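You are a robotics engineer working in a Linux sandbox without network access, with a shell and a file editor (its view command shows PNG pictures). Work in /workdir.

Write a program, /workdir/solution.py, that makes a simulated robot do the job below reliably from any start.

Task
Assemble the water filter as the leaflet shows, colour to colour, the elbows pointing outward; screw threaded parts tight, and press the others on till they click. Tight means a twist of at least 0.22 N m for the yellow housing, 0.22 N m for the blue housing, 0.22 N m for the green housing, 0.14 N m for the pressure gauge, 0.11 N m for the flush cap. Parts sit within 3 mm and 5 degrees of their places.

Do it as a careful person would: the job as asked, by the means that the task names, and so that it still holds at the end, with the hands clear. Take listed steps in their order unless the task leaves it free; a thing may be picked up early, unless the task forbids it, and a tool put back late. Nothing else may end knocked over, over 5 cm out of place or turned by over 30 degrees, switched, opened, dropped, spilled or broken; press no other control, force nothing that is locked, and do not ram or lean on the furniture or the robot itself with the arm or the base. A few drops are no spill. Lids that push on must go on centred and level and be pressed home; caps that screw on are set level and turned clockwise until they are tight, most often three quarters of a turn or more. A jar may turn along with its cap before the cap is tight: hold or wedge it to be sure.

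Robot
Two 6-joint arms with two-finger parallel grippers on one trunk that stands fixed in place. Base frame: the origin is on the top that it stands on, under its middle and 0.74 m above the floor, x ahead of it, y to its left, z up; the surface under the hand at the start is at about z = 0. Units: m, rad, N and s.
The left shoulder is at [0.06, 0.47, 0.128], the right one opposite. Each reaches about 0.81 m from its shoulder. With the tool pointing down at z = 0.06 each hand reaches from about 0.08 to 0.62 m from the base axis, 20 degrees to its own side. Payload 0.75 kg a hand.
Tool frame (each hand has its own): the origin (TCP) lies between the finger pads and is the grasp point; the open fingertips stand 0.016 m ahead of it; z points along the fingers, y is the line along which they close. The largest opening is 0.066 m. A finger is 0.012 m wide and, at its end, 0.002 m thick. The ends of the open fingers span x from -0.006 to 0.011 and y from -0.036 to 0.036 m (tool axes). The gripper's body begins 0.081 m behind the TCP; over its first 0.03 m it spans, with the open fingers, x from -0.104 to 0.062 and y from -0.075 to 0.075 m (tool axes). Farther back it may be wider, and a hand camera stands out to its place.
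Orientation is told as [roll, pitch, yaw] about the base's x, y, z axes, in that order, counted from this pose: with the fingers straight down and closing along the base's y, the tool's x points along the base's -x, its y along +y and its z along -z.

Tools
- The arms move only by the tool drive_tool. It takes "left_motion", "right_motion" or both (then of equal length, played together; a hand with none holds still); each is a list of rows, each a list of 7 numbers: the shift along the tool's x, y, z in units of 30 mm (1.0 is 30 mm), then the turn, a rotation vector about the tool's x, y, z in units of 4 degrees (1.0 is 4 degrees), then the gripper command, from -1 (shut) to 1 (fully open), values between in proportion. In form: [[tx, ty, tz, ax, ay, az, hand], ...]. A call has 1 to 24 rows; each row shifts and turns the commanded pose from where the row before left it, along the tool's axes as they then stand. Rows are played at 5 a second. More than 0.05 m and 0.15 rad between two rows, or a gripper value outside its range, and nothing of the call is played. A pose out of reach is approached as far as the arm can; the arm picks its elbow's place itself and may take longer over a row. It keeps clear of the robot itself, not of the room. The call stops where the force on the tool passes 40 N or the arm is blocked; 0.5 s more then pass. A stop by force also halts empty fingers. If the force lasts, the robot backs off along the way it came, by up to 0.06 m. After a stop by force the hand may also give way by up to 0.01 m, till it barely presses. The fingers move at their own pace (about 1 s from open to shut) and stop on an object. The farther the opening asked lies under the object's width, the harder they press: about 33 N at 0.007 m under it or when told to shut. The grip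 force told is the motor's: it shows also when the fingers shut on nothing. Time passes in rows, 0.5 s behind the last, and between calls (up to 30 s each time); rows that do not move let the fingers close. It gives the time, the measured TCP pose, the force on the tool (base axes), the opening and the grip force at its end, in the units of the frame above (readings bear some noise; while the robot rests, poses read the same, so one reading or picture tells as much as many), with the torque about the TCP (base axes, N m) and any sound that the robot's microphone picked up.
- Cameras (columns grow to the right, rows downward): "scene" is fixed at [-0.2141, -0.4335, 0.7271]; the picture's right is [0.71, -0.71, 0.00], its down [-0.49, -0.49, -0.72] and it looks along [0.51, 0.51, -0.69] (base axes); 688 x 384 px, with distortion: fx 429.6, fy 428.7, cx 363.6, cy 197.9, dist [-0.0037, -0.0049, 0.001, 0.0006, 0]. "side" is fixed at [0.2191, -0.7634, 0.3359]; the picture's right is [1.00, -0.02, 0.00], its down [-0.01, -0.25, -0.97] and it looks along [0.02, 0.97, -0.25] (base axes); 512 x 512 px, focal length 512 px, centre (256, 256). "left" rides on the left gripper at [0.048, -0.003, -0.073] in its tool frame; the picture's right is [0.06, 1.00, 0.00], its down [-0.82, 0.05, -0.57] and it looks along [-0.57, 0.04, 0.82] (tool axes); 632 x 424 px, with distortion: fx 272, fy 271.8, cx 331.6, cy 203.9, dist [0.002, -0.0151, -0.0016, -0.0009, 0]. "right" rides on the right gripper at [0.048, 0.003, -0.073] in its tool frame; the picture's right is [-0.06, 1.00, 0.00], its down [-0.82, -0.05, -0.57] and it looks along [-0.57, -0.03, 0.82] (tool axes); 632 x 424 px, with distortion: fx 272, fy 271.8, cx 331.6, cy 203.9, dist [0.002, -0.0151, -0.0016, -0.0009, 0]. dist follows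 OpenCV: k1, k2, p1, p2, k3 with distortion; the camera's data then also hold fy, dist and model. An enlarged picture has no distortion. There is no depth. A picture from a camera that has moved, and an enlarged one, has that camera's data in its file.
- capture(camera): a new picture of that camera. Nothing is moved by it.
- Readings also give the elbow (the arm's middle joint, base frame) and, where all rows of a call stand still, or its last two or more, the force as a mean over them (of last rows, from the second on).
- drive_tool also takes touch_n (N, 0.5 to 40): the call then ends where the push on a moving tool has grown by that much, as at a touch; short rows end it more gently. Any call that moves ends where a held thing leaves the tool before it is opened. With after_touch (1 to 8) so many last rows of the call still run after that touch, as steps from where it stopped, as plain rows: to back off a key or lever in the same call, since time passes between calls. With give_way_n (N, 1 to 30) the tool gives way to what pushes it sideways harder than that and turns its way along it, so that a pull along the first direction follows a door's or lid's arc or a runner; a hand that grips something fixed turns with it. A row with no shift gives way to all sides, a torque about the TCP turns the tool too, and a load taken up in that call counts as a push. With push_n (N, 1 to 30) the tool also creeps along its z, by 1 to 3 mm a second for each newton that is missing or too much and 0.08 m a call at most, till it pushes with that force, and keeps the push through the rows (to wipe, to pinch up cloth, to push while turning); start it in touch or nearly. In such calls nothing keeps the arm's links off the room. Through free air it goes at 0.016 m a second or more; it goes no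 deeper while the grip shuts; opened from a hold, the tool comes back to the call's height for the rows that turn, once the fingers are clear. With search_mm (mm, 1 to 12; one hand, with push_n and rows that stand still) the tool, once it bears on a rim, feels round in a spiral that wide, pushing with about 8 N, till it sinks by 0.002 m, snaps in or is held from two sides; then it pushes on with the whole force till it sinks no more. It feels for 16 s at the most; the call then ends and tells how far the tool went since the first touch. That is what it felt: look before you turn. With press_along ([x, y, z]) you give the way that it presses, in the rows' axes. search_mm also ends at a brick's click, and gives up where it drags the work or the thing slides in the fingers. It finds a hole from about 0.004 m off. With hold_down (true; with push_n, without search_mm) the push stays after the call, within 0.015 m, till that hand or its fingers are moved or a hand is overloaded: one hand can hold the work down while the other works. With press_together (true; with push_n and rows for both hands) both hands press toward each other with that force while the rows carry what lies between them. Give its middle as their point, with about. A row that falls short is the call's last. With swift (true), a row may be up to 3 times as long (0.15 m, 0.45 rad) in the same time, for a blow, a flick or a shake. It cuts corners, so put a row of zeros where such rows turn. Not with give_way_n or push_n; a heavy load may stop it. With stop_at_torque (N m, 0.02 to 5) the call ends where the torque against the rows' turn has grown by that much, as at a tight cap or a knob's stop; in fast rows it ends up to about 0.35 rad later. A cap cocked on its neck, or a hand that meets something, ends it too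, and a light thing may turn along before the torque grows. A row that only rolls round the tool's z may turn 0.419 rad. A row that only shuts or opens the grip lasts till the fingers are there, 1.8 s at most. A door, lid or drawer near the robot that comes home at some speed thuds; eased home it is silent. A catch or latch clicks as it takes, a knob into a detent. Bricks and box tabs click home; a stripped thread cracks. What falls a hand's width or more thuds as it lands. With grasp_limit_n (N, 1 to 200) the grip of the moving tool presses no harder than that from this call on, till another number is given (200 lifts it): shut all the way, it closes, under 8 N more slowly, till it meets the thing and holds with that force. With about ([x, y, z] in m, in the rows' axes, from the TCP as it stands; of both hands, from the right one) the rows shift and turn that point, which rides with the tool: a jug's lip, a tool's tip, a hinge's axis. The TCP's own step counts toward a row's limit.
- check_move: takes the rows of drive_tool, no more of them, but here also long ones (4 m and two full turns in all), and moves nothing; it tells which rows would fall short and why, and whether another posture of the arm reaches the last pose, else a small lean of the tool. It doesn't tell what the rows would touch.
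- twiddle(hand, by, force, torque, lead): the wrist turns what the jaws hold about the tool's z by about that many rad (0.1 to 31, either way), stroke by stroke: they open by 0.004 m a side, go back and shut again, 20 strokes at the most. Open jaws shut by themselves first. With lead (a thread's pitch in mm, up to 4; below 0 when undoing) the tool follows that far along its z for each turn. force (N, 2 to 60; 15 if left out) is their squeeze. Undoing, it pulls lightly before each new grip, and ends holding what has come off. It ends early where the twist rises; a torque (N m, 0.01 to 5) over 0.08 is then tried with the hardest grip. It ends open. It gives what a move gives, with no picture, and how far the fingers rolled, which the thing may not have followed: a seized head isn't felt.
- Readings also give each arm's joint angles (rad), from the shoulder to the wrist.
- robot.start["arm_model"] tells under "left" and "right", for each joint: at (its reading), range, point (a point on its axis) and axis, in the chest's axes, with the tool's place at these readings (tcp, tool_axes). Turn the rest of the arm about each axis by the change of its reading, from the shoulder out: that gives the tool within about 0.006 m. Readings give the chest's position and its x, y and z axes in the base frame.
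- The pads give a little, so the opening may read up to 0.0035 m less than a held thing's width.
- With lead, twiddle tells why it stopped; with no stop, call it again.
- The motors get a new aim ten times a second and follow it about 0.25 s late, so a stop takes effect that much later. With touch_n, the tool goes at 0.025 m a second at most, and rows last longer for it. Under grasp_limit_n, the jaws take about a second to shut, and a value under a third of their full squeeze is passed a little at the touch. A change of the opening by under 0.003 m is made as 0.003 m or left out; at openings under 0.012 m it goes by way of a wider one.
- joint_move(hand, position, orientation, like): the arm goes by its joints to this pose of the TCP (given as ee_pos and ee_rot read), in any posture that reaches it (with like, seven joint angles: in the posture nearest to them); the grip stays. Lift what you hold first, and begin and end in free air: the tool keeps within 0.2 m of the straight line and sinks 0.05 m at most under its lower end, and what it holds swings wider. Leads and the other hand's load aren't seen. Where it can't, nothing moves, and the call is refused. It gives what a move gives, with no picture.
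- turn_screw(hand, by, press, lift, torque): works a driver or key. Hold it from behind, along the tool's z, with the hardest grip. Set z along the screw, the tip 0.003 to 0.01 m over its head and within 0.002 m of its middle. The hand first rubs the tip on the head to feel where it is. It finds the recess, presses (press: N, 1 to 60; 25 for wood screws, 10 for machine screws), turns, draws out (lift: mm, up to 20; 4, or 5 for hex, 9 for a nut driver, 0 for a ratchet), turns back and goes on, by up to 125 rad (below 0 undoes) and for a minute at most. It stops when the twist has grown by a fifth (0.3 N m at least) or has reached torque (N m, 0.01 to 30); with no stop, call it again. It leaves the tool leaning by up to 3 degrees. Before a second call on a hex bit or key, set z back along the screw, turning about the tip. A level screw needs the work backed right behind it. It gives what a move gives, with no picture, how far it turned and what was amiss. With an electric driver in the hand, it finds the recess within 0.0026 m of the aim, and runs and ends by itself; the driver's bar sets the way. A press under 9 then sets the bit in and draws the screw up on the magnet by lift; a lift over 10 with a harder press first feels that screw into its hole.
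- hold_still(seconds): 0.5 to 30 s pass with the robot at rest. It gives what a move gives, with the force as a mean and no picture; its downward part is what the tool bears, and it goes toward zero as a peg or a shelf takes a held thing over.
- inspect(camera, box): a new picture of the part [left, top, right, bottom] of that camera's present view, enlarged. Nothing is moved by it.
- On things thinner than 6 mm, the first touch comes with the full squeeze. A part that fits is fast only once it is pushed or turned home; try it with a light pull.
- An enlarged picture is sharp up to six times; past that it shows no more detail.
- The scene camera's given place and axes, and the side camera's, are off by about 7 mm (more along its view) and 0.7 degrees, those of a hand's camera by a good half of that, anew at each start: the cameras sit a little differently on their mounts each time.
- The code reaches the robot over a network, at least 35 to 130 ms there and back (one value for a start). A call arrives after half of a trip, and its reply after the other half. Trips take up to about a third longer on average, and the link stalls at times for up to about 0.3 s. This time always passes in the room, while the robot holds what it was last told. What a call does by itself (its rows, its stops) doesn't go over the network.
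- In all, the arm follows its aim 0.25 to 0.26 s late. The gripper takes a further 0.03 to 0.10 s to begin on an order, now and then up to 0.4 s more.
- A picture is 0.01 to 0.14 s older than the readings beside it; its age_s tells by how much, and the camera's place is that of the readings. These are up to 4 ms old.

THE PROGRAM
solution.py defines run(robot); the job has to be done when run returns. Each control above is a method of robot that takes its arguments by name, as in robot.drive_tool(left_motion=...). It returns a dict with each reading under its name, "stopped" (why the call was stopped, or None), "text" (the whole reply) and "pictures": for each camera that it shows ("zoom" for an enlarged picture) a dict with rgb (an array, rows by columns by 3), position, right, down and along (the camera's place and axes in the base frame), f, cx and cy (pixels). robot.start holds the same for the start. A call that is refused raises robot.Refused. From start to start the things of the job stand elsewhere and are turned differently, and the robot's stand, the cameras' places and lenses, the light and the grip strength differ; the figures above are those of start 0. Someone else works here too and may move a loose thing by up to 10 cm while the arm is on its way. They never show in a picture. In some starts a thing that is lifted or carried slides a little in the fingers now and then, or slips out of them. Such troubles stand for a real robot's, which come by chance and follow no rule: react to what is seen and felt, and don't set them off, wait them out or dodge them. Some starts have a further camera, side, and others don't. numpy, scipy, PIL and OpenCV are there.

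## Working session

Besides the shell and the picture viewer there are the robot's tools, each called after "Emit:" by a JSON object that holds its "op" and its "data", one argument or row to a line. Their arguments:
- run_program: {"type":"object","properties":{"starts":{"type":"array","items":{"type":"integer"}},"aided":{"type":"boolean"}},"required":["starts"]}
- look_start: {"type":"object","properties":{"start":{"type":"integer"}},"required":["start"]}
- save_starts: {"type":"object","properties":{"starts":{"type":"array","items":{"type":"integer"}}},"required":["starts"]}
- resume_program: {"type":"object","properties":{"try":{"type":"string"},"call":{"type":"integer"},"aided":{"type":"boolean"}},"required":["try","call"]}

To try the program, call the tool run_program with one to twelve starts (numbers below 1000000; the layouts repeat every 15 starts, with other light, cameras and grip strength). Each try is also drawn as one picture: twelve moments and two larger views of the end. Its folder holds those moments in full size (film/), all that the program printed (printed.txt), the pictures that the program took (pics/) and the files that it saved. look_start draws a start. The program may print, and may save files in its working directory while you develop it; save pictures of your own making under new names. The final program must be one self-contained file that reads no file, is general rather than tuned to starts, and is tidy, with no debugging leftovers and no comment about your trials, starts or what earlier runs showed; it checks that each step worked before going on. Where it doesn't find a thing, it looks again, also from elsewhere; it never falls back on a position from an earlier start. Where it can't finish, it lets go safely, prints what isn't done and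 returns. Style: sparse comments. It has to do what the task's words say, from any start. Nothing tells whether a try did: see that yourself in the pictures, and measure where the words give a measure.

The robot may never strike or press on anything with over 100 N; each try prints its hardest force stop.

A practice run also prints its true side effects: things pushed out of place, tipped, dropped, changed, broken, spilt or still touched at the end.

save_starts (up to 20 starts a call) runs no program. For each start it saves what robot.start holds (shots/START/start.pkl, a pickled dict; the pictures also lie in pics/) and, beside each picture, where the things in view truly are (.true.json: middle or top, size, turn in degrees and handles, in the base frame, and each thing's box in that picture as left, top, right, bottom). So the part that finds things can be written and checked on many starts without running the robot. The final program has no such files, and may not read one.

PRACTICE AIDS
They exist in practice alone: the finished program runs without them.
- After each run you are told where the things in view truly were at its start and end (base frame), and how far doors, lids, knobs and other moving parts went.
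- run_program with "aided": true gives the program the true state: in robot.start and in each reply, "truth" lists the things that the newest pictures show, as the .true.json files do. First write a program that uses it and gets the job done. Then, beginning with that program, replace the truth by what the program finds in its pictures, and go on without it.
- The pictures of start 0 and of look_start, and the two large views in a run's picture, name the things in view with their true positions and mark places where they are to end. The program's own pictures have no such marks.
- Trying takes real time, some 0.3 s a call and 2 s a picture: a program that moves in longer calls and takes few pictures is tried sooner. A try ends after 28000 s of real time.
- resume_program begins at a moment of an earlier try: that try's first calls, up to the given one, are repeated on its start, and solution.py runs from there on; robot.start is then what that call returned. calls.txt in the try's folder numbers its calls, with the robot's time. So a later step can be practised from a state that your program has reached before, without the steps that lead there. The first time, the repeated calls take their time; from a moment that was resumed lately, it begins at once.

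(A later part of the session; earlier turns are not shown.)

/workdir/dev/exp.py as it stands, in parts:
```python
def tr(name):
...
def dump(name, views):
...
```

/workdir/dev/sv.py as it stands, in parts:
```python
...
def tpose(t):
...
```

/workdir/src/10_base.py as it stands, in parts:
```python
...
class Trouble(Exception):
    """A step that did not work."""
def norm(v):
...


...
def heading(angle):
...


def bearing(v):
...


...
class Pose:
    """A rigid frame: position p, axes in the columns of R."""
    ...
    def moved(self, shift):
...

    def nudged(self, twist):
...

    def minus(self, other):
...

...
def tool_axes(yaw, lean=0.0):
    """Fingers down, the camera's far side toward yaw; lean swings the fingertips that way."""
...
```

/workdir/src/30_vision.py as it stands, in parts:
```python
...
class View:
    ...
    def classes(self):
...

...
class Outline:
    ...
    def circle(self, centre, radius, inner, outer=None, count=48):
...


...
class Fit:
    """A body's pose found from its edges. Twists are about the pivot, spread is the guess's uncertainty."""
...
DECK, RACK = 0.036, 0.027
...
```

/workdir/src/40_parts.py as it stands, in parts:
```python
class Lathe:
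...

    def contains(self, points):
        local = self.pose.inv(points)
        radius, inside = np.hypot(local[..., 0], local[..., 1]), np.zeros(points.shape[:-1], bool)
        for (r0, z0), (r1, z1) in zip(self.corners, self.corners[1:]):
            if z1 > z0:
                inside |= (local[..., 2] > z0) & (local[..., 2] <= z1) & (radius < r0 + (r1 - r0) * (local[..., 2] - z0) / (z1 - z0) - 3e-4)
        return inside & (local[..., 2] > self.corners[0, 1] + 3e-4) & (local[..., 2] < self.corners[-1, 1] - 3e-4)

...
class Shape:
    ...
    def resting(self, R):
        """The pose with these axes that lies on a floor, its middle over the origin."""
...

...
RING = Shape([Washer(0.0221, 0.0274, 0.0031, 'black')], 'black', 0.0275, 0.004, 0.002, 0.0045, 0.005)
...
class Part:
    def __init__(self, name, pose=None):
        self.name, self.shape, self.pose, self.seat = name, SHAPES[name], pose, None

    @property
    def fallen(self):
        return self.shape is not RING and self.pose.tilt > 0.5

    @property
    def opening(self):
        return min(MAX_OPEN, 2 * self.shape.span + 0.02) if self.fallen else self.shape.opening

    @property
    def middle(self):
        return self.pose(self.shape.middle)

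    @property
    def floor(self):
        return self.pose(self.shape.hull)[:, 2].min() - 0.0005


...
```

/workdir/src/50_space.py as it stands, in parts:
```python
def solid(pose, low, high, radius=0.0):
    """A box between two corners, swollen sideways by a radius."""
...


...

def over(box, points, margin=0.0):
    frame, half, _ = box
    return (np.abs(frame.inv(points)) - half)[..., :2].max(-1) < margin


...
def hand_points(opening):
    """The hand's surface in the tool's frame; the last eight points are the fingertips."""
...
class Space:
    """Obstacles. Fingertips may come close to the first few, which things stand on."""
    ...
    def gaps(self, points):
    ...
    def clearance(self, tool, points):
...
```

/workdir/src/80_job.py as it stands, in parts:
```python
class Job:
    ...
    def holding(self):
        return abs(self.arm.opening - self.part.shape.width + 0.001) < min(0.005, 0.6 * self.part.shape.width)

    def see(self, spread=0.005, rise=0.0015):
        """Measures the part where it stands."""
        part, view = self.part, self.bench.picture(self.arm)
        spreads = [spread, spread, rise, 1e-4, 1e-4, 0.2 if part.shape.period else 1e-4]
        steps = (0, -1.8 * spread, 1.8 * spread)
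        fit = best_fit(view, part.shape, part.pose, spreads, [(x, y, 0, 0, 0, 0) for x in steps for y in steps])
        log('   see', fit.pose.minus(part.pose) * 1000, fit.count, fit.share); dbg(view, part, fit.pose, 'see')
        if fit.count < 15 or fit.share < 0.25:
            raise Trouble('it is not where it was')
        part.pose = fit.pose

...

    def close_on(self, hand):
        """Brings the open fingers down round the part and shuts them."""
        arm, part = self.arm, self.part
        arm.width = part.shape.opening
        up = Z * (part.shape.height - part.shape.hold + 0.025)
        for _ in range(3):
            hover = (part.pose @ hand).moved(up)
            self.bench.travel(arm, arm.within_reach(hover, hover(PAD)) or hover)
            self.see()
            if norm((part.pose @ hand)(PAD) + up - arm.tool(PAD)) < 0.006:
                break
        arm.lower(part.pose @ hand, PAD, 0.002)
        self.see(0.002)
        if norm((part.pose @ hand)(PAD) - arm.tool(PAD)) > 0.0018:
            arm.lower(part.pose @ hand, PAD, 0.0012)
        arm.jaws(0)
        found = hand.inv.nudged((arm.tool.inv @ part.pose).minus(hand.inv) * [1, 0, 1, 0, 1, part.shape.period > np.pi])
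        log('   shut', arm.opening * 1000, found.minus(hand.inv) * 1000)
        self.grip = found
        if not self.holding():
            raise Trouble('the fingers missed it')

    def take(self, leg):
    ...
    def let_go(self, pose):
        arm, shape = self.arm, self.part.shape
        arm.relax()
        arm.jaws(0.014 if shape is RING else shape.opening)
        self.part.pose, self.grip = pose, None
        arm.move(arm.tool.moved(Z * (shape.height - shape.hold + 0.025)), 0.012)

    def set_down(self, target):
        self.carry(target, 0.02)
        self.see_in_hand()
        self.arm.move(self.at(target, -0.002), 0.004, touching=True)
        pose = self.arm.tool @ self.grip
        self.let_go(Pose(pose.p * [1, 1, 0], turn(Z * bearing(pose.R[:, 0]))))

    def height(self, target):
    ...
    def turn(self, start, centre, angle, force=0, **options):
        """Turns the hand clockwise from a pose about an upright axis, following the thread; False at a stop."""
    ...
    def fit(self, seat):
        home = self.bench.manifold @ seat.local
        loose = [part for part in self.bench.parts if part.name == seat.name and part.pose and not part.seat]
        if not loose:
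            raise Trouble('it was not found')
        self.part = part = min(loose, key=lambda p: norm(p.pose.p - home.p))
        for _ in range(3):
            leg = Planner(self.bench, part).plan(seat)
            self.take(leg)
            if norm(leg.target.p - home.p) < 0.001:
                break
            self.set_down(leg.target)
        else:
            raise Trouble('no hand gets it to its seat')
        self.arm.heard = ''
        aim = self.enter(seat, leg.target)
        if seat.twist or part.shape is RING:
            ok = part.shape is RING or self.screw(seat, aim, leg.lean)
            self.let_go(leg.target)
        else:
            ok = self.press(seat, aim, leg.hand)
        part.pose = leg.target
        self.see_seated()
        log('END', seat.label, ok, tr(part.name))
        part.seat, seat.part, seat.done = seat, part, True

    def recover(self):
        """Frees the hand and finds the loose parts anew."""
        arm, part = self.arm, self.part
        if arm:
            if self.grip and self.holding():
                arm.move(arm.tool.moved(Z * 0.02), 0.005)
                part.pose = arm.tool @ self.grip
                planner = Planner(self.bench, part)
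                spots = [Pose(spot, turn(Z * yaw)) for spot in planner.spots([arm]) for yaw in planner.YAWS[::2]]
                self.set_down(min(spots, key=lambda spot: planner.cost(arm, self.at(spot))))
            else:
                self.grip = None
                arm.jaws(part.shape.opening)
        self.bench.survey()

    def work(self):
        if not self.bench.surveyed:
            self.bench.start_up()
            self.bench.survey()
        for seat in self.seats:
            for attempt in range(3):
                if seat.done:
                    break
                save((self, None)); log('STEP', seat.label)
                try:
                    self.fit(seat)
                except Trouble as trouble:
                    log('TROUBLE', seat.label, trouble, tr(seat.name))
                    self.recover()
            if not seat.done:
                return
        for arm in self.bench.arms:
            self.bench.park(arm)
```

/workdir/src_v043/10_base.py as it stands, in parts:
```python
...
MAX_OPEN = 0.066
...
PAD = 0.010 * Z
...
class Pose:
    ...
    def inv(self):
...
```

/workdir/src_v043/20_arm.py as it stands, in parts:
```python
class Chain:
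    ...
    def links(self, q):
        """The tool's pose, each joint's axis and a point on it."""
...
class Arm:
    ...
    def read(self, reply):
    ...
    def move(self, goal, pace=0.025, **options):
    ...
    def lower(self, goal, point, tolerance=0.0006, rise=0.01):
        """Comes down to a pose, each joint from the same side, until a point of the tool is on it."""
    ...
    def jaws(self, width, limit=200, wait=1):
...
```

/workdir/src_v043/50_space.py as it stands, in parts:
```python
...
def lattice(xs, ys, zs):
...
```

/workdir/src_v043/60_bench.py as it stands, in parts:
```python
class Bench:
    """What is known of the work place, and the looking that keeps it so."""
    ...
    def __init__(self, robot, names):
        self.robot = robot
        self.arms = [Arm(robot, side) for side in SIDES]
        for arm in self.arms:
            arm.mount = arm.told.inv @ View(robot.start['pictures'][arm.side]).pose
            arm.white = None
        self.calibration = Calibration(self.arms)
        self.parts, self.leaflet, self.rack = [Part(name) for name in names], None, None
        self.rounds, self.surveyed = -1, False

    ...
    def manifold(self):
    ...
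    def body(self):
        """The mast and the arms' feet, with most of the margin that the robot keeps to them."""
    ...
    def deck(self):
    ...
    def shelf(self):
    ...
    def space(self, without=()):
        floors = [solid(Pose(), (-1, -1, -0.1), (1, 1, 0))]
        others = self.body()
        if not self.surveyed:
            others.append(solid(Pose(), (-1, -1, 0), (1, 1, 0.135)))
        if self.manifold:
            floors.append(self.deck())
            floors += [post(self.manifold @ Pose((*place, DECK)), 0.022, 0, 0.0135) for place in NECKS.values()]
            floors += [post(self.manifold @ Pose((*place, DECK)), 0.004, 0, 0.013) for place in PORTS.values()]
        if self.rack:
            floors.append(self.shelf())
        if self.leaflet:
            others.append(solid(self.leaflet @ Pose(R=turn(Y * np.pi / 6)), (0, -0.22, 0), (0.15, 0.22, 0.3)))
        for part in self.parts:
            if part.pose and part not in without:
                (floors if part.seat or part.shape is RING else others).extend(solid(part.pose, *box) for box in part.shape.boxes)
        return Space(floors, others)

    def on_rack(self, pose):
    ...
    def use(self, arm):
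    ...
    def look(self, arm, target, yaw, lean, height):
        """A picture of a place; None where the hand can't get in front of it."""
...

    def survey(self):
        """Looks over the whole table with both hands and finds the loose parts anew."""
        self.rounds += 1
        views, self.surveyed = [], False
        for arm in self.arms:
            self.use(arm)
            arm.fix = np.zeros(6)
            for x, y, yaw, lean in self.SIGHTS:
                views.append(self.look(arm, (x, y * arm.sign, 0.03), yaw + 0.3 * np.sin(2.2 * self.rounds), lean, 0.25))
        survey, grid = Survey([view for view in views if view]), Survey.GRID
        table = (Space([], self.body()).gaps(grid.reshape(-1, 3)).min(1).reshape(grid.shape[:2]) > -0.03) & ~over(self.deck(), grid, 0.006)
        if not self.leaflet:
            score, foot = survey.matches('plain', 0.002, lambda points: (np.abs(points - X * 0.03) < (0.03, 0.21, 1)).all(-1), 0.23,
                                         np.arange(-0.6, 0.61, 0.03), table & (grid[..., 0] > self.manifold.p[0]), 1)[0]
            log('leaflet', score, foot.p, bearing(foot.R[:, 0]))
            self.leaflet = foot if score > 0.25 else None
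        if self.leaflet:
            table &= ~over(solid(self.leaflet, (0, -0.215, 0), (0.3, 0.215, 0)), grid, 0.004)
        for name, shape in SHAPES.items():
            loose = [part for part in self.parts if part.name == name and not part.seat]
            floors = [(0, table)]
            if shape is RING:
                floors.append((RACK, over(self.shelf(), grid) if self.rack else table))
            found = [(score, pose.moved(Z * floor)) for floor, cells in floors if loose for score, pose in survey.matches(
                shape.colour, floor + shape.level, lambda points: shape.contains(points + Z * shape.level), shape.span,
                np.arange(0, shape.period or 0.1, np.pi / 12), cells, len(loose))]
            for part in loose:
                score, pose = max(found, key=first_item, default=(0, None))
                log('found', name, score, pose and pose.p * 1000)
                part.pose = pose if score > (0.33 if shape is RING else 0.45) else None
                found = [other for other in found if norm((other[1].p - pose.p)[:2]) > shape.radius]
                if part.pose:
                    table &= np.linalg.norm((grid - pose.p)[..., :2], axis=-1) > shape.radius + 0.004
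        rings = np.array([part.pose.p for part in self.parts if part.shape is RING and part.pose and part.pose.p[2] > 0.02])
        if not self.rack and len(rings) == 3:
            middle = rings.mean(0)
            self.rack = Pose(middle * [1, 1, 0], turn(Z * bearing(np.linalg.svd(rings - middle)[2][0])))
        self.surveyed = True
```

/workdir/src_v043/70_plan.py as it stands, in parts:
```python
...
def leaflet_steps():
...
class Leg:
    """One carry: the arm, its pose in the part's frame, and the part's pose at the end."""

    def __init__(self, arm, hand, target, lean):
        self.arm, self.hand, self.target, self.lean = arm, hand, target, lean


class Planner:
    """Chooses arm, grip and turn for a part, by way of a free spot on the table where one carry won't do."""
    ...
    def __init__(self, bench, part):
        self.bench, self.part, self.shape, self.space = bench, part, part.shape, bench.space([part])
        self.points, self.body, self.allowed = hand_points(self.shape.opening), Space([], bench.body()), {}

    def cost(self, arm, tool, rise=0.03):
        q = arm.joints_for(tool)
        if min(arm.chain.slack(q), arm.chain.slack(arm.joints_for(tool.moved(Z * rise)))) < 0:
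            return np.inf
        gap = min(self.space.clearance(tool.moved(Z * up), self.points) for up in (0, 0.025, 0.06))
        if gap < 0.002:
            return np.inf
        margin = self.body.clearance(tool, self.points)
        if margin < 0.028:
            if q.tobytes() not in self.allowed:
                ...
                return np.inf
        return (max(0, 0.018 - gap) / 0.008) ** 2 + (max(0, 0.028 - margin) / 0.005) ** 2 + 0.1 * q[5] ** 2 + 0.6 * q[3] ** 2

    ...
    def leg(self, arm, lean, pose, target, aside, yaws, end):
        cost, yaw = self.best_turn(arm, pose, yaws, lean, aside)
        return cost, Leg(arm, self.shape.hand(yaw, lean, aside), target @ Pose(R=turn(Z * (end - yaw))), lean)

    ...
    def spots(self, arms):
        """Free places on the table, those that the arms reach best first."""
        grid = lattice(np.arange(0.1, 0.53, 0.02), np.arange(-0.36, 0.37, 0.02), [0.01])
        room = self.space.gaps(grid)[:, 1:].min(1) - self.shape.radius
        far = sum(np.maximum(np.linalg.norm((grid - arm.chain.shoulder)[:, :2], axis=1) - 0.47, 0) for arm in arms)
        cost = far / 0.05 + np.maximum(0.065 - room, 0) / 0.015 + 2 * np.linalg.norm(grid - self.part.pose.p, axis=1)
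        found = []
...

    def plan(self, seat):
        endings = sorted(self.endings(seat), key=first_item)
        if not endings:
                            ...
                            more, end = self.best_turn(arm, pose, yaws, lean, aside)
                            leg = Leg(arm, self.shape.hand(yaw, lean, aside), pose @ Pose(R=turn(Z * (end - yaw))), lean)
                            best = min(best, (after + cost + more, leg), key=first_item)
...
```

```bash
cd /workdir && cat > src/55_survey.py <<'E'


class Survey:
    """Several views laid over each other on level planes, where a part shows as its cross-section."""
    CELL = 0.002
    XS, YS = np.arange(-0.02, 0.76, CELL), np.arange(-0.56, 0.62, CELL)
    GRID = lattice(XS, YS, [0]).reshape(len(XS), len(YS), 3)

    def __init__(self, views):
        self.views = views

    def footprint(self, boxes, margin=0.0):
        cells = np.zeros(self.GRID.shape[:2], bool)
        for box in boxes:
            cells |= Space([], [box]).gaps(self.GRID.reshape(-1, 3) + Z * box[0].p[2]).reshape(cells.shape) < margin
        return cells

    def plane(self, colour, height):
        total, weights = 0, 1.0
        for view in self.views:
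            corner = self.GRID[0, 0] + Z * height - view.pose.p
            H = view.pose.R.T @ np.array([Y * self.CELL, X * self.CELL, corner]).T
            H[:2] = view.focal[:, None] * H[:2] + view.centre[:, None] * H[2]
            layers = np.dstack([view.classes[colour], np.uint8(255 * (1 - view.hidden))])
            seen = cv2.warpPerspective(layers, H, self.GRID.shape[1::-1], flags=cv2.WARP_INVERSE_MAP | cv2.INTER_LINEAR)
            x, y = self.XS[:, None] - view.pose.p[0], self.YS - view.pose.p[1]
            ahead = x * view.pose.R[0, 2] + y * view.pose.R[1, 2] + corner[2] * view.pose.R[2, 2] > 0
            weight = ahead * (seen[..., 1] > 250) / (x ** 2 + y ** 2 + corner[2] ** 2) ** 2
            total, weights = total + weight * seen[..., 0], weights + weight
        return np.float32(total / weights / 255)

    def matches(self, colour, height, inside, span, yaws, cells):
        """The places and turns that fit a cross-section, best first, with their scores."""
        plane, steps = self.plane(colour, height), np.arange(-int(span / self.CELL) - 6, int(span / self.CELL) + 7) * self.CELL
        patch, scores = lattice(steps, steps, [0]).reshape(len(steps), -1, 3), []
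        for yaw in yaws:
            core = np.uint8(inside(patch @ turn(Z * yaw)))
            gap = cv2.distanceTransform(1 - core, cv2.DIST_L2, 3)
            rim = (gap > 1.5) & (gap < 5)
            scores.append(cv2.filter2D(plane, -1, np.float32(core / core.sum() - rim / rim.sum())))
        score, which, found = np.max(scores, 0) * cells, np.argmax(scores, 0), []
        for _ in range(3):
            cell = np.unravel_index(score.argmax(), score.shape)
            found.append((float(score[cell]), Pose(self.GRID[cell], turn(Z * yaws[which[cell]]))))
            cv2.circle(score, (int(cell[1]), int(cell[0])), int(span / self.CELL), 0, -1)
        return found

    def places(self, shape, rest, floor, cells):
        """Where a part may be resting in a given way."""
        level = rest(shape.middle)[2] if rest.tilt else shape.level
        found = self.matches(shape.colour, floor + level, lambda points: shape.contains(rest.inv(points + Z * level)),
                             max(shape.span, shape.height / 2 * np.sin(rest.tilt)), shape.turns(rest, np.pi / 18), cells)
        return [(score, pose.moved(Z * floor), rest) for score, pose in found]
E
python3 - <<'E'
p='src/40_parts.py'; s=open(p).read()
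s=s.replace('''    def contains(self, points):
        return np.any([piece''','''    def turns(self, rest, step):
        """The turns about the upright that make a resting part look different."""
        return np.arange(0, (2 * np.pi if np.sin(rest.tilt) > 0.1 else self.period or step) - 1e-6, step)

    def contains(self, points):
        return np.any([piece''')
s=s.replace('''    @property
    def middle(self):''','''    @property
    def solids(self):
        return [solid(self.pose, *box) for box in self.shape.boxes]

    @property
    def middle(self):''')
open(p,'w').write(s)
p='src/50_space.py'; s=open(p).read()
i=s.index("def over("); j=s.index("PALM =")
s=s[:i]+s[j:]
open(p,'w').write(s)

p='src/60_bench.py'; s=open(p).read()
s=s.replace(".extend(solid(part.pose, *box) for box in part.shape.boxes)",".extend(part.solids)")
i=s.index("    def survey(self):")
s=s[:i]+'''    def survey(self):
        """Looks over the whole table with both hands and finds the loose parts anew."""
        self.rounds += 1
        views, self.surveyed = [], False
        for arm in self.arms:
            self.use(arm)
            arm.fix = np.zeros(6)
            for x, y, yaw, lean in self.SIGHTS:
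                views.append(self.look(arm, (x, y * arm.sign, 0.03), yaw + 0.3 * np.sin(2.2 * self.rounds), lean, 0.25))
        survey = Survey([view for view in views if view])
        table = ~survey.footprint([*self.body(), self.deck()], 0.004)
        self.find_leaflet(survey, table)
        if self.leaflet:
            table &= ~survey.footprint([solid(self.leaflet, (0, -0.215, 0), (0.3, 0.215, 0))], 0.004)
        self.find_standing(survey, table)
        self.surveyed = True
        for part in self.parts:
            if not part.pose:
                self.find_stray(part, survey, table)

    def find_leaflet(self, survey, table):
        if not self.leaflet:
            score, foot = survey.matches('plain', 0.002, lambda points: (np.abs(points - X * 0.03) < (0.03, 0.21, 1)).all(-1), 0.23,
                                         np.arange(-0.6, 0.61, 0.03), table & (survey.GRID[..., 0] > self.manifold.p[0]))[0]
            log('leaflet', score, foot.p, bearing(foot.R[:, 0]))
            self.leaflet = foot if score > 0.25 else None

    def find_standing(self, survey, table):
        """Finds the parts as they were laid out; later on, forgets those that have left their places."""
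        cells = table.copy()
        for part in self.parts:
            if part.seat or self.rounds and not part.pose:
                continue
            shape, known = part.shape, part.pose
            near = np.linalg.norm((survey.GRID - known.p)[..., :2], axis=-1) < 0.007 if known else cells
            score, pose, _ = survey.places(shape, Pose(), part.floor if known else RACK * (shape is RING), near)[0]
            log('found', part.name, score, pose.p * 1000)
            part.pose = known or pose if score > (0.33 if shape is RING else 0.5) and (known or pose).tilt < 0.1 else None
            if part.pose:
                cells &= ~survey.footprint(part.solids, 0.004)
        rings = np.array([part.pose.p for part in self.parts if part.shape is RING and part.pose and not part.seat])
        if not self.rounds and len(rings) > 1:
            middle = rings.mean(0)
            self.rack = Pose(middle * [1, 1, 0], turn(Z * bearing(np.linalg.svd(rings - middle)[2][0])))

    def find_stray(self, part, survey, table):
        """Looks for a part in any posture on the table, the rack and the manifold."""
        shape = part.shape
        others = [other for other in self.parts if other.pose and (not other.seat or other.shape.colour == shape.colour and other.shape.height >= shape.height)]
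        free = ~survey.footprint([box for other in others for box in other.solids], 0.002)
        floors = [(0, table), (DECK, survey.footprint([self.deck()])), (RACK, survey.footprint([self.shelf()]) if self.rack else table)]
        found = [place for floor, cells in floors for rest in shape.rests for place in survey.places(shape, rest, floor, cells & free)]
        for _ in range(4):
            score, spot, rest = max(found, key=first_item, default=(0, None, None))
            log('stray', part.name, score, spot and spot.p * 1000)
            if score < 0.3:
                break
            part.pose = spot @ rest
            if self.study(part, spot):
                return
            found = [place for place in found if norm(place[1].p - spot.p) > 0.02]
        part.pose = None

    def study(self, part, spot):
        """Makes out from close by how a part rests at a spot; False if it isn't there."""
        shape, arm = part.shape, min(self.arms, key=lambda arm: norm(arm.chain.shoulder - spot.p))
        self.use(arm)
        sights = ((0, 0.5), (1.4, 0.45), (2.4, 0.2), (0, -0.2), (-1.4, 0.45))
        views = [view for view in (self.look(arm, part.middle, yaw, lean, spot.p[2] + 0.07 + shape.height / 2) for yaw, lean in sights) if view]
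        spread = [0.005, 0.005, 0.005, 0.2, 0.2, 1e-4] if shape is RING else [0.005, 0.005, 0.001, 1e-4, 1e-4, 0.25]
        guesses = [spot @ Pose(R=turn(Z * yaw)) @ rest for rest in shape.rests for yaw in shape.turns(rest, np.pi / 6)]
        trials = [[Fit(view, shape, guess, spread, (10, 5, 2), guess(shape.middle)) for view in views] for guess in guesses]
        fits = sorted(max(trials, key=lambda fits: sum(fit.count * fit.share for fit in fits)), key=lambda fit: -fit.count * fit.share)
        log('study', [(f.count, round(f.share, 2)) for f in fits], fits and (fits[0].pose(shape.middle) * 1000, np.degrees(fits[0].pose.tilt)), tr(part.name))
        dump('study%d' % SPY.n, views)
        if len(fits) < 2 or fits[1].share < 0.4 or fits[1].count < 25:
            return False
        part.pose = fits[0].pose
        return True
'''
open(p,'w').write(s)

p='src/70_plan.py'; s=open(p).read()
s=s.replace('''    def __init__(self, arm, hand, target, lean):
        self.arm, self.hand, self.target, self.lean = arm, hand, target, lean
''','''    def __init__(self, arm, hand, target, lean=0.0, final=False):
        self.arm, self.hand, self.target, self.lean, self.final = arm, hand, target, lean, final
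''')
s=s.replace("hand_points(self.shape.opening), Space","hand_points(part.opening), Space")
s=s.replace('''        gap = min(self.space.clearance(tool.moved(Z * up), self.points) for up in (0, 0.025, 0.06))
        if gap < 0.002:
''','''        forearm = np.linspace(*arm.chain.links(q + arm.offsets)[2][2:4], 8)
        gap = min(self.space.gaps(forearm).min() - 0.035, *(self.space.clearance(tool.moved(Z * up), self.points) for up in (0, 0.025, 0.06)))
        if gap < 0.002:
''')
s=s.replace('''        return (max(0, 0.018 - gap)''','''        mishaps = sum(other is arm and norm(pose.p - tool.p) < 0.07 and norm(pose.R - tool.R) < 0.4 for other, pose in self.bench.mishaps)
        return 3 * mishaps + (max(0, 0.018 - gap)''')
s=s.replace("Leg(arm, self.shape.hand(yaw, lean, aside), target @ Pose(R=turn(Z * (end - yaw))), lean)","Leg(arm, self.shape.hand(yaw, lean, aside), target @ Pose(R=turn(Z * (end - yaw))), lean, True)")
s=s.replace("pose @ Pose(R=turn(Z * (end - yaw))), lean)","pose @ Pose(R=turn(Z * (end - yaw))))")
s=s.replace("- self.shape.radius\n","- max(self.shape.span, self.shape.height / 2 * self.part.fallen)\n")
s=s.replace('''    def plan(self, seat):
''','''    def fallen_grips(self, pose, leans):
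        """Grips that close level across a fallen part, as (cost, arm, hand, lean, the axis to tip it about)."""
        shape, axis = self.shape, pose.R[:, 2]
        for yaw in self.YAWS[::2] if pose.tilt > 2.6 else [bearing(-axis)]:
            hinge = np.cross(Z, heading(yaw))
            across = shape.hull @ pose.R.T @ hinge
            pad = pose(Z * shape.hold) + hinge * (across.min() + across.max()) / 2
            for lean in leans:
                for R in (tool_axes(yaw, lean), tool_axes(yaw + np.pi, -lean)):
                    tool = Pose(pad, R) @ Pose(-PAD)
                    tool = tool.moved(Z * max(0, self.part.floor + 0.0015 - tool(self.points[-8:])[:, 2].min()))
                    for arm in self.bench.arms:
                        yield self.cost(arm, tool), arm, pose.inv @ tool, lean, hinge

    def resting_places(self, arm, hand, R):
        """Where the part can be put down with such axes, turned any way about the upright, with the costs."""
        rest = Pose(R=R) if R[2, 2] > 0.999 else self.shape.resting(R)
        for spot in self.spots([arm]):
            for yaw in self.YAWS:
                target = Pose(spot, turn(Z * yaw)) @ rest
                yield self.cost(arm, target @ hand), target

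    def righting(self):
        """Tips a fallen part toward upright in the fingers, or first lays it where that can be done."""
        pose, best = self.part.pose, (np.inf, None)
        angle = np.pi / 2 if pose.tilt > 2.6 else pose.tilt
        leans = angle / 2 + np.array([0, -0.13, 0.13])
        for cost, arm, hand, _, hinge in sorted(self.fallen_grips(pose, leans), key=first_item)[:8]:
            if cost < best[0]:
                more, target = min(self.resting_places(arm, hand, turn(hinge * angle) @ pose.R), key=first_item, default=(np.inf, None))
                best = min(best, (cost + more, Leg(arm, hand, target)), key=first_item)
        log('   tipping', best[0])
        if best[0] > 9:
            for cost, arm, hand, lean, _ in sorted(self.fallen_grips(pose, (0, 0.3, -0.3)), key=lambda grip: grip[0] + 4 * grip[3] ** 2)[:3]:
                for more, target in sorted(self.resting_places(arm, hand, pose.R), key=first_item)[:50]:
                    if 4 + cost + more < best[0]:
                        after = min(grip[0] for grip in self.fallen_grips(target, leans[:1]))
                        best = min(best, (4 + cost + more + after, Leg(arm, hand, target)), key=first_item)
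        if best[0] == np.inf:
            raise Trouble('it has fallen where no hand gets at it')
        log('   righting', best[0], best[1].arm.side, best[1].target.p * 1000, np.degrees(best[1].target.tilt))
        return best[1]

    def plan(self, seat):
        if self.part.fallen:
            return self.righting()
''')
open(p,'w').write(s)

p='src/60_bench.py'; s=open(p).read()
s=s.replace("self.rounds, self.surveyed = -1, False","self.rounds, self.surveyed, self.mishaps = -1, False, []")
open(p,'w').write(s)

p='src/80_job.py'; s=open(p).read()
s=s.replace('''        return abs(self.arm.opening - self.part.shape.width + 0.001) < min(0.005, 0.6 * self.part.shape.width)
''','''        width = self.part.shape.width
        return max(0.4 * width, width - 0.006) < self.arm.opening < (self.part.opening - 0.005 if self.part.fallen else width + 0.004)
''')
s=s.replace("0.2 if part.shape.period else 1e-4]\n        steps","0.2 if part.shape.period or part.fallen else 1e-4]\n        steps")
s=s.replace("for x in steps for y in steps])","for x in steps for y in steps], pivot=part.middle)")
s=s.replace('''        arm.width = part.shape.opening
        up = Z * (part.shape.height - part.shape.hold + 0.025)
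''','''        arm.width, up = part.opening, self.clear_of(part.pose, hand)
''')
s=s.replace('''    def close_on(self, hand):''','''    def clear_of(self, pose, hand):
        """The lift that takes the fingers off the part."""
        return Z * (pose(self.part.shape.hull)[:, 2].max() + 0.025 - (pose @ hand)(PAD)[2])

    def grip_pose(self, hand):
        """The tool's pose for a grip, kept from digging into what the part lies on."""
        tool = self.part.pose @ hand
        lowest = tool(hand_points(self.part.opening)[-8:])[:, 2].min()
        return tool if self.bench.on_rack(self.part.pose) else tool.moved(Z * max(0, self.part.floor - lowest))

    def close_on(self, hand):''')
s=s.replace('''        arm.lower(part.pose @ hand, PAD, 0.002)
        self.see(0.002)
        if norm((part.pose @ hand)(PAD) - arm.tool(PAD)) > 0.0018:
            arm.lower(part.pose @ hand, PAD, 0.0012)
''','''        arm.lower(self.grip_pose(hand), PAD, 0.002)
        self.see(0.002)
        if norm(self.grip_pose(hand)(PAD) - arm.tool(PAD)) > 0.0018:
            arm.lower(self.grip_pose(hand), PAD, 0.0012)
''')
s=s.replace('''        arm.jaws(0.014 if shape is RING else shape.opening)
        self.part.pose, self.grip = pose, None
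        arm.move(arm.tool.moved(Z * (shape.height - shape.hold + 0.025)), 0.012)
''','''        arm.jaws(0.014 if shape is RING else self.part.opening)
        self.part.pose, self.grip = pose, None
        arm.move(arm.tool.moved(self.clear_of(pose, pose.inv @ arm.tool)), 0.012)
''')
s=s.replace('''        pose = self.arm.tool @ self.grip
        self.let_go(Pose(pose.p * [1, 1, 0], turn(Z * bearing(pose.R[:, 0]))))
''','''        self.let_go(target.nudged((self.arm.tool @ self.grip).minus(target) * [1, 1, 0, 0, 0, 1]))
''')
s=s.replace('''        for _ in range(3):
            leg = Planner(self.bench, part).plan(seat)
            self.take(leg)
            if norm(leg.target.p - home.p) < 0.001:
''','''        for _ in range(7):
            leg = Planner(self.bench, part).plan(seat)
            self.take(leg)
            if leg.final:
''')
i=s.index("    def recover(self):"); j=s.index("    def work(self):")
s=s[:i]+'''    def put_away(self):
        """Takes the part in the fingers back to the table."""
        arm, part = self.arm, self.part
        R = part.pose.R if part.fallen else np.eye(3)
        arm.move(arm.tool.moved(Z * 0.02), 0.005)
        part.pose = Pose(arm.tool(self.grip.p), R)
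        cost, target = min(Planner(self.bench, part).resting_places(arm, self.grip.inv, R), key=first_item, default=(np.inf, None))
        if cost == np.inf:
            raise Trouble('no room to put it down')
        self.set_down(target)

    def recover(self):
        """Frees the hand and finds the loose parts anew."""
        arm, part = self.arm, self.part
        if part:
            self.bench.mishaps.append((arm, arm.tool))
            if self.grip and self.holding():
                self.put_away()
            else:
                arm.jaws(MAX_OPEN)
            self.part = self.grip = part.pose = None
        self.bench.survey()

'''+s[j:]
s=s.replace('''        part.seat, seat.part, seat.done = seat, part, True
''','''        part.seat, seat.part, seat.done, self.part = seat, part, True, None
''')
open(p,'w').write(s)
E
cat > dev/f5.py <<'E'
from sv import *
log=lambda *a:L.append(a); tr=lambda n:''
for st in map(int,sys.argv[1:]):
    V,M,T,D=survey(st); t0=time.time(); L=[]
    V=[v for v in V if v.kind=='survey']
    b=Bench.__new__(Bench); b.calibration=type('c',(),{'manifold':M}); b.arms=[type('a',(),{'chain':type('c',(),{'shoulder':np.array([.06,s*.47,.128])})}) for s in (1,-1)]
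    b.parts=[Part(s.name) for s in leaflet_steps()]; b.leaflet=b.rack=None; b.rounds=0
    S=Survey(V); table=~S.footprint([*b.body(),b.deck()],.004); b.find_leaflet(S,table); table&=~S.footprint([solid(b.leaflet,(0,-.215,0),(.3,.215,0))],.004); b.find_standing(S,table)
    e=[min([norm((tpose(t).p-p.pose.p)[:2])*1000 for t in T if t['name']==p.name],default=0) if p.pose else 999 for p in b.parts]
    print(st,' '.join('%.0f'%(100*(l[1] if l[0]=='leaflet' else l[2])) for l in L),'maxerr %.0f'%max(e),round(time.time()-t0))
E
cd dev; (python3 f5.py 0 1 2 3 4 5 6 7 > /tmp/a.txt 2>&1 & python3 f5.py 8 9 10 11 12 13 14 > /tmp/b.txt 2>&1; wait; cat /tmp/a.txt /tmp/b.txt)
```

```text
Traceback (most recent call last):
  File "/workdir/dev/f5.py", line 8, in <module>
    S=Survey(V); table=~S.footprint([*b.body(),b.deck()],.004); b.find_leaflet(S,table); table&=~S.footprint([solid(b.leaflet,(0,-.215,0),(.3,.215,0))],.004); b.find_standing(S,table)
                                                                ~~~~~~~~~~~~~~^^^^^^^^^
  File "/workdir/src/60_bench.py", line 162, in find_leaflet
    log('leaflet', score, foot.p, bearing(foot.R[:, 0]))
    ^^^
NameError: name 'log' is not defined. Did you mean: 'Leg'?
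Traceback (most recent call last):
  File "/workdir/dev/f5.py", line 8, in <module>
    S=Survey(V); table=~S.footprint([*b.body(),b.deck()],.004); b.find_leaflet(S,table); table&=~S.footprint([solid(b.leaflet,(0,-.215,0),(.3,.215,0))],.004); b.find_standing(S,table)
                                                                ~~~~~~~~~~~~~~^^^^^^^^^
  File "/workdir/src/60_bench.py", line 162, in find_leaflet
    log('leaflet', score, foot.p, bearing(foot.R[:, 0]))
    ^^^
NameError: name 'log' is not defined. Did you mean: 'Leg'?
```

```bash
cd /workdir && ls && wc -l src/*.py dev/*.py && cat dev/mk.sh dev/last.sh
```

```text
__pycache__
dev
pics
runs
shots
solution.py
src
src_v043
start0
    96 src/10_base.py
   212 src/20_arm.py
   254 src/30_vision.py
   206 src/40_parts.py
    71 src/50_space.py
    53 src/55_survey.py
   216 src/60_bench.py
   184 src/70_plan.py
   308 src/80_job.py
    43 dev/base0.py
     8 dev/c1.py
    18 dev/c2.py
    10 dev/cal1.py
    22 dev/cal2.py
    50 dev/cal3.py
    19 dev/cal4.py
    12 dev/col1.py
    16 dev/d1.py
    13 dev/d2.py
    35 dev/d3.py
    19 dev/d4.py
    29 dev/dims.py
    25 dev/dry.py
    24 dev/ds.py
     7 dev/e1.py
    18 dev/e2.py
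    22 dev/e3.py
    16 dev/e4.py
    20 dev/e5.py
     7 dev/e6.py
    40 dev/exp.py
     9 dev/f1.py
     7 dev/f2.py
    25 dev/f3.py
    19 dev/f4.py
    10 dev/f5.py
    64 dev/harness.py
     8 dev/j1.py
    15 dev/j2.py
     9 dev/k1.py
    14 dev/k2.py
    21 dev/kin0.py
     6 dev/lf1.py
     9 dev/lf2.py
    17 dev/lib.py
    15 dev/mont.py
    16 dev/prof.py
     5 dev/s1.py
    23 dev/s2.py
     8 dev/s3.py
    23 dev/sc1.py
    28 dev/sc2.py
    13 dev/sc3.py
    16 dev/st1.py
    20 dev/st2.py
    12 dev/st3.py
    26 dev/sv.py
    19 dev/t1.py
    77 dev/trk0.py
    20 dev/tv1.py
    16 dev/tv2.py
    26 dev/util.py
     6 dev/vv.py
  2675 total
#!/bin/bash
# usage: mk.sh testfile  -> solution.py = src parts + testfile
cd /workdir; cat src/[1-8]*.py "$@" > solution.py; python3 -m py_compile solution.py && echo built $(wc -l < solution.py)
#!/bin/bash
cd /workdir; d=$(ls -d runs/* | tail -1); echo $d; cut -c1-${1:-260} $d/log.txt; ls $d | grep -E '^v.*png' | tr '\n' ' '
```

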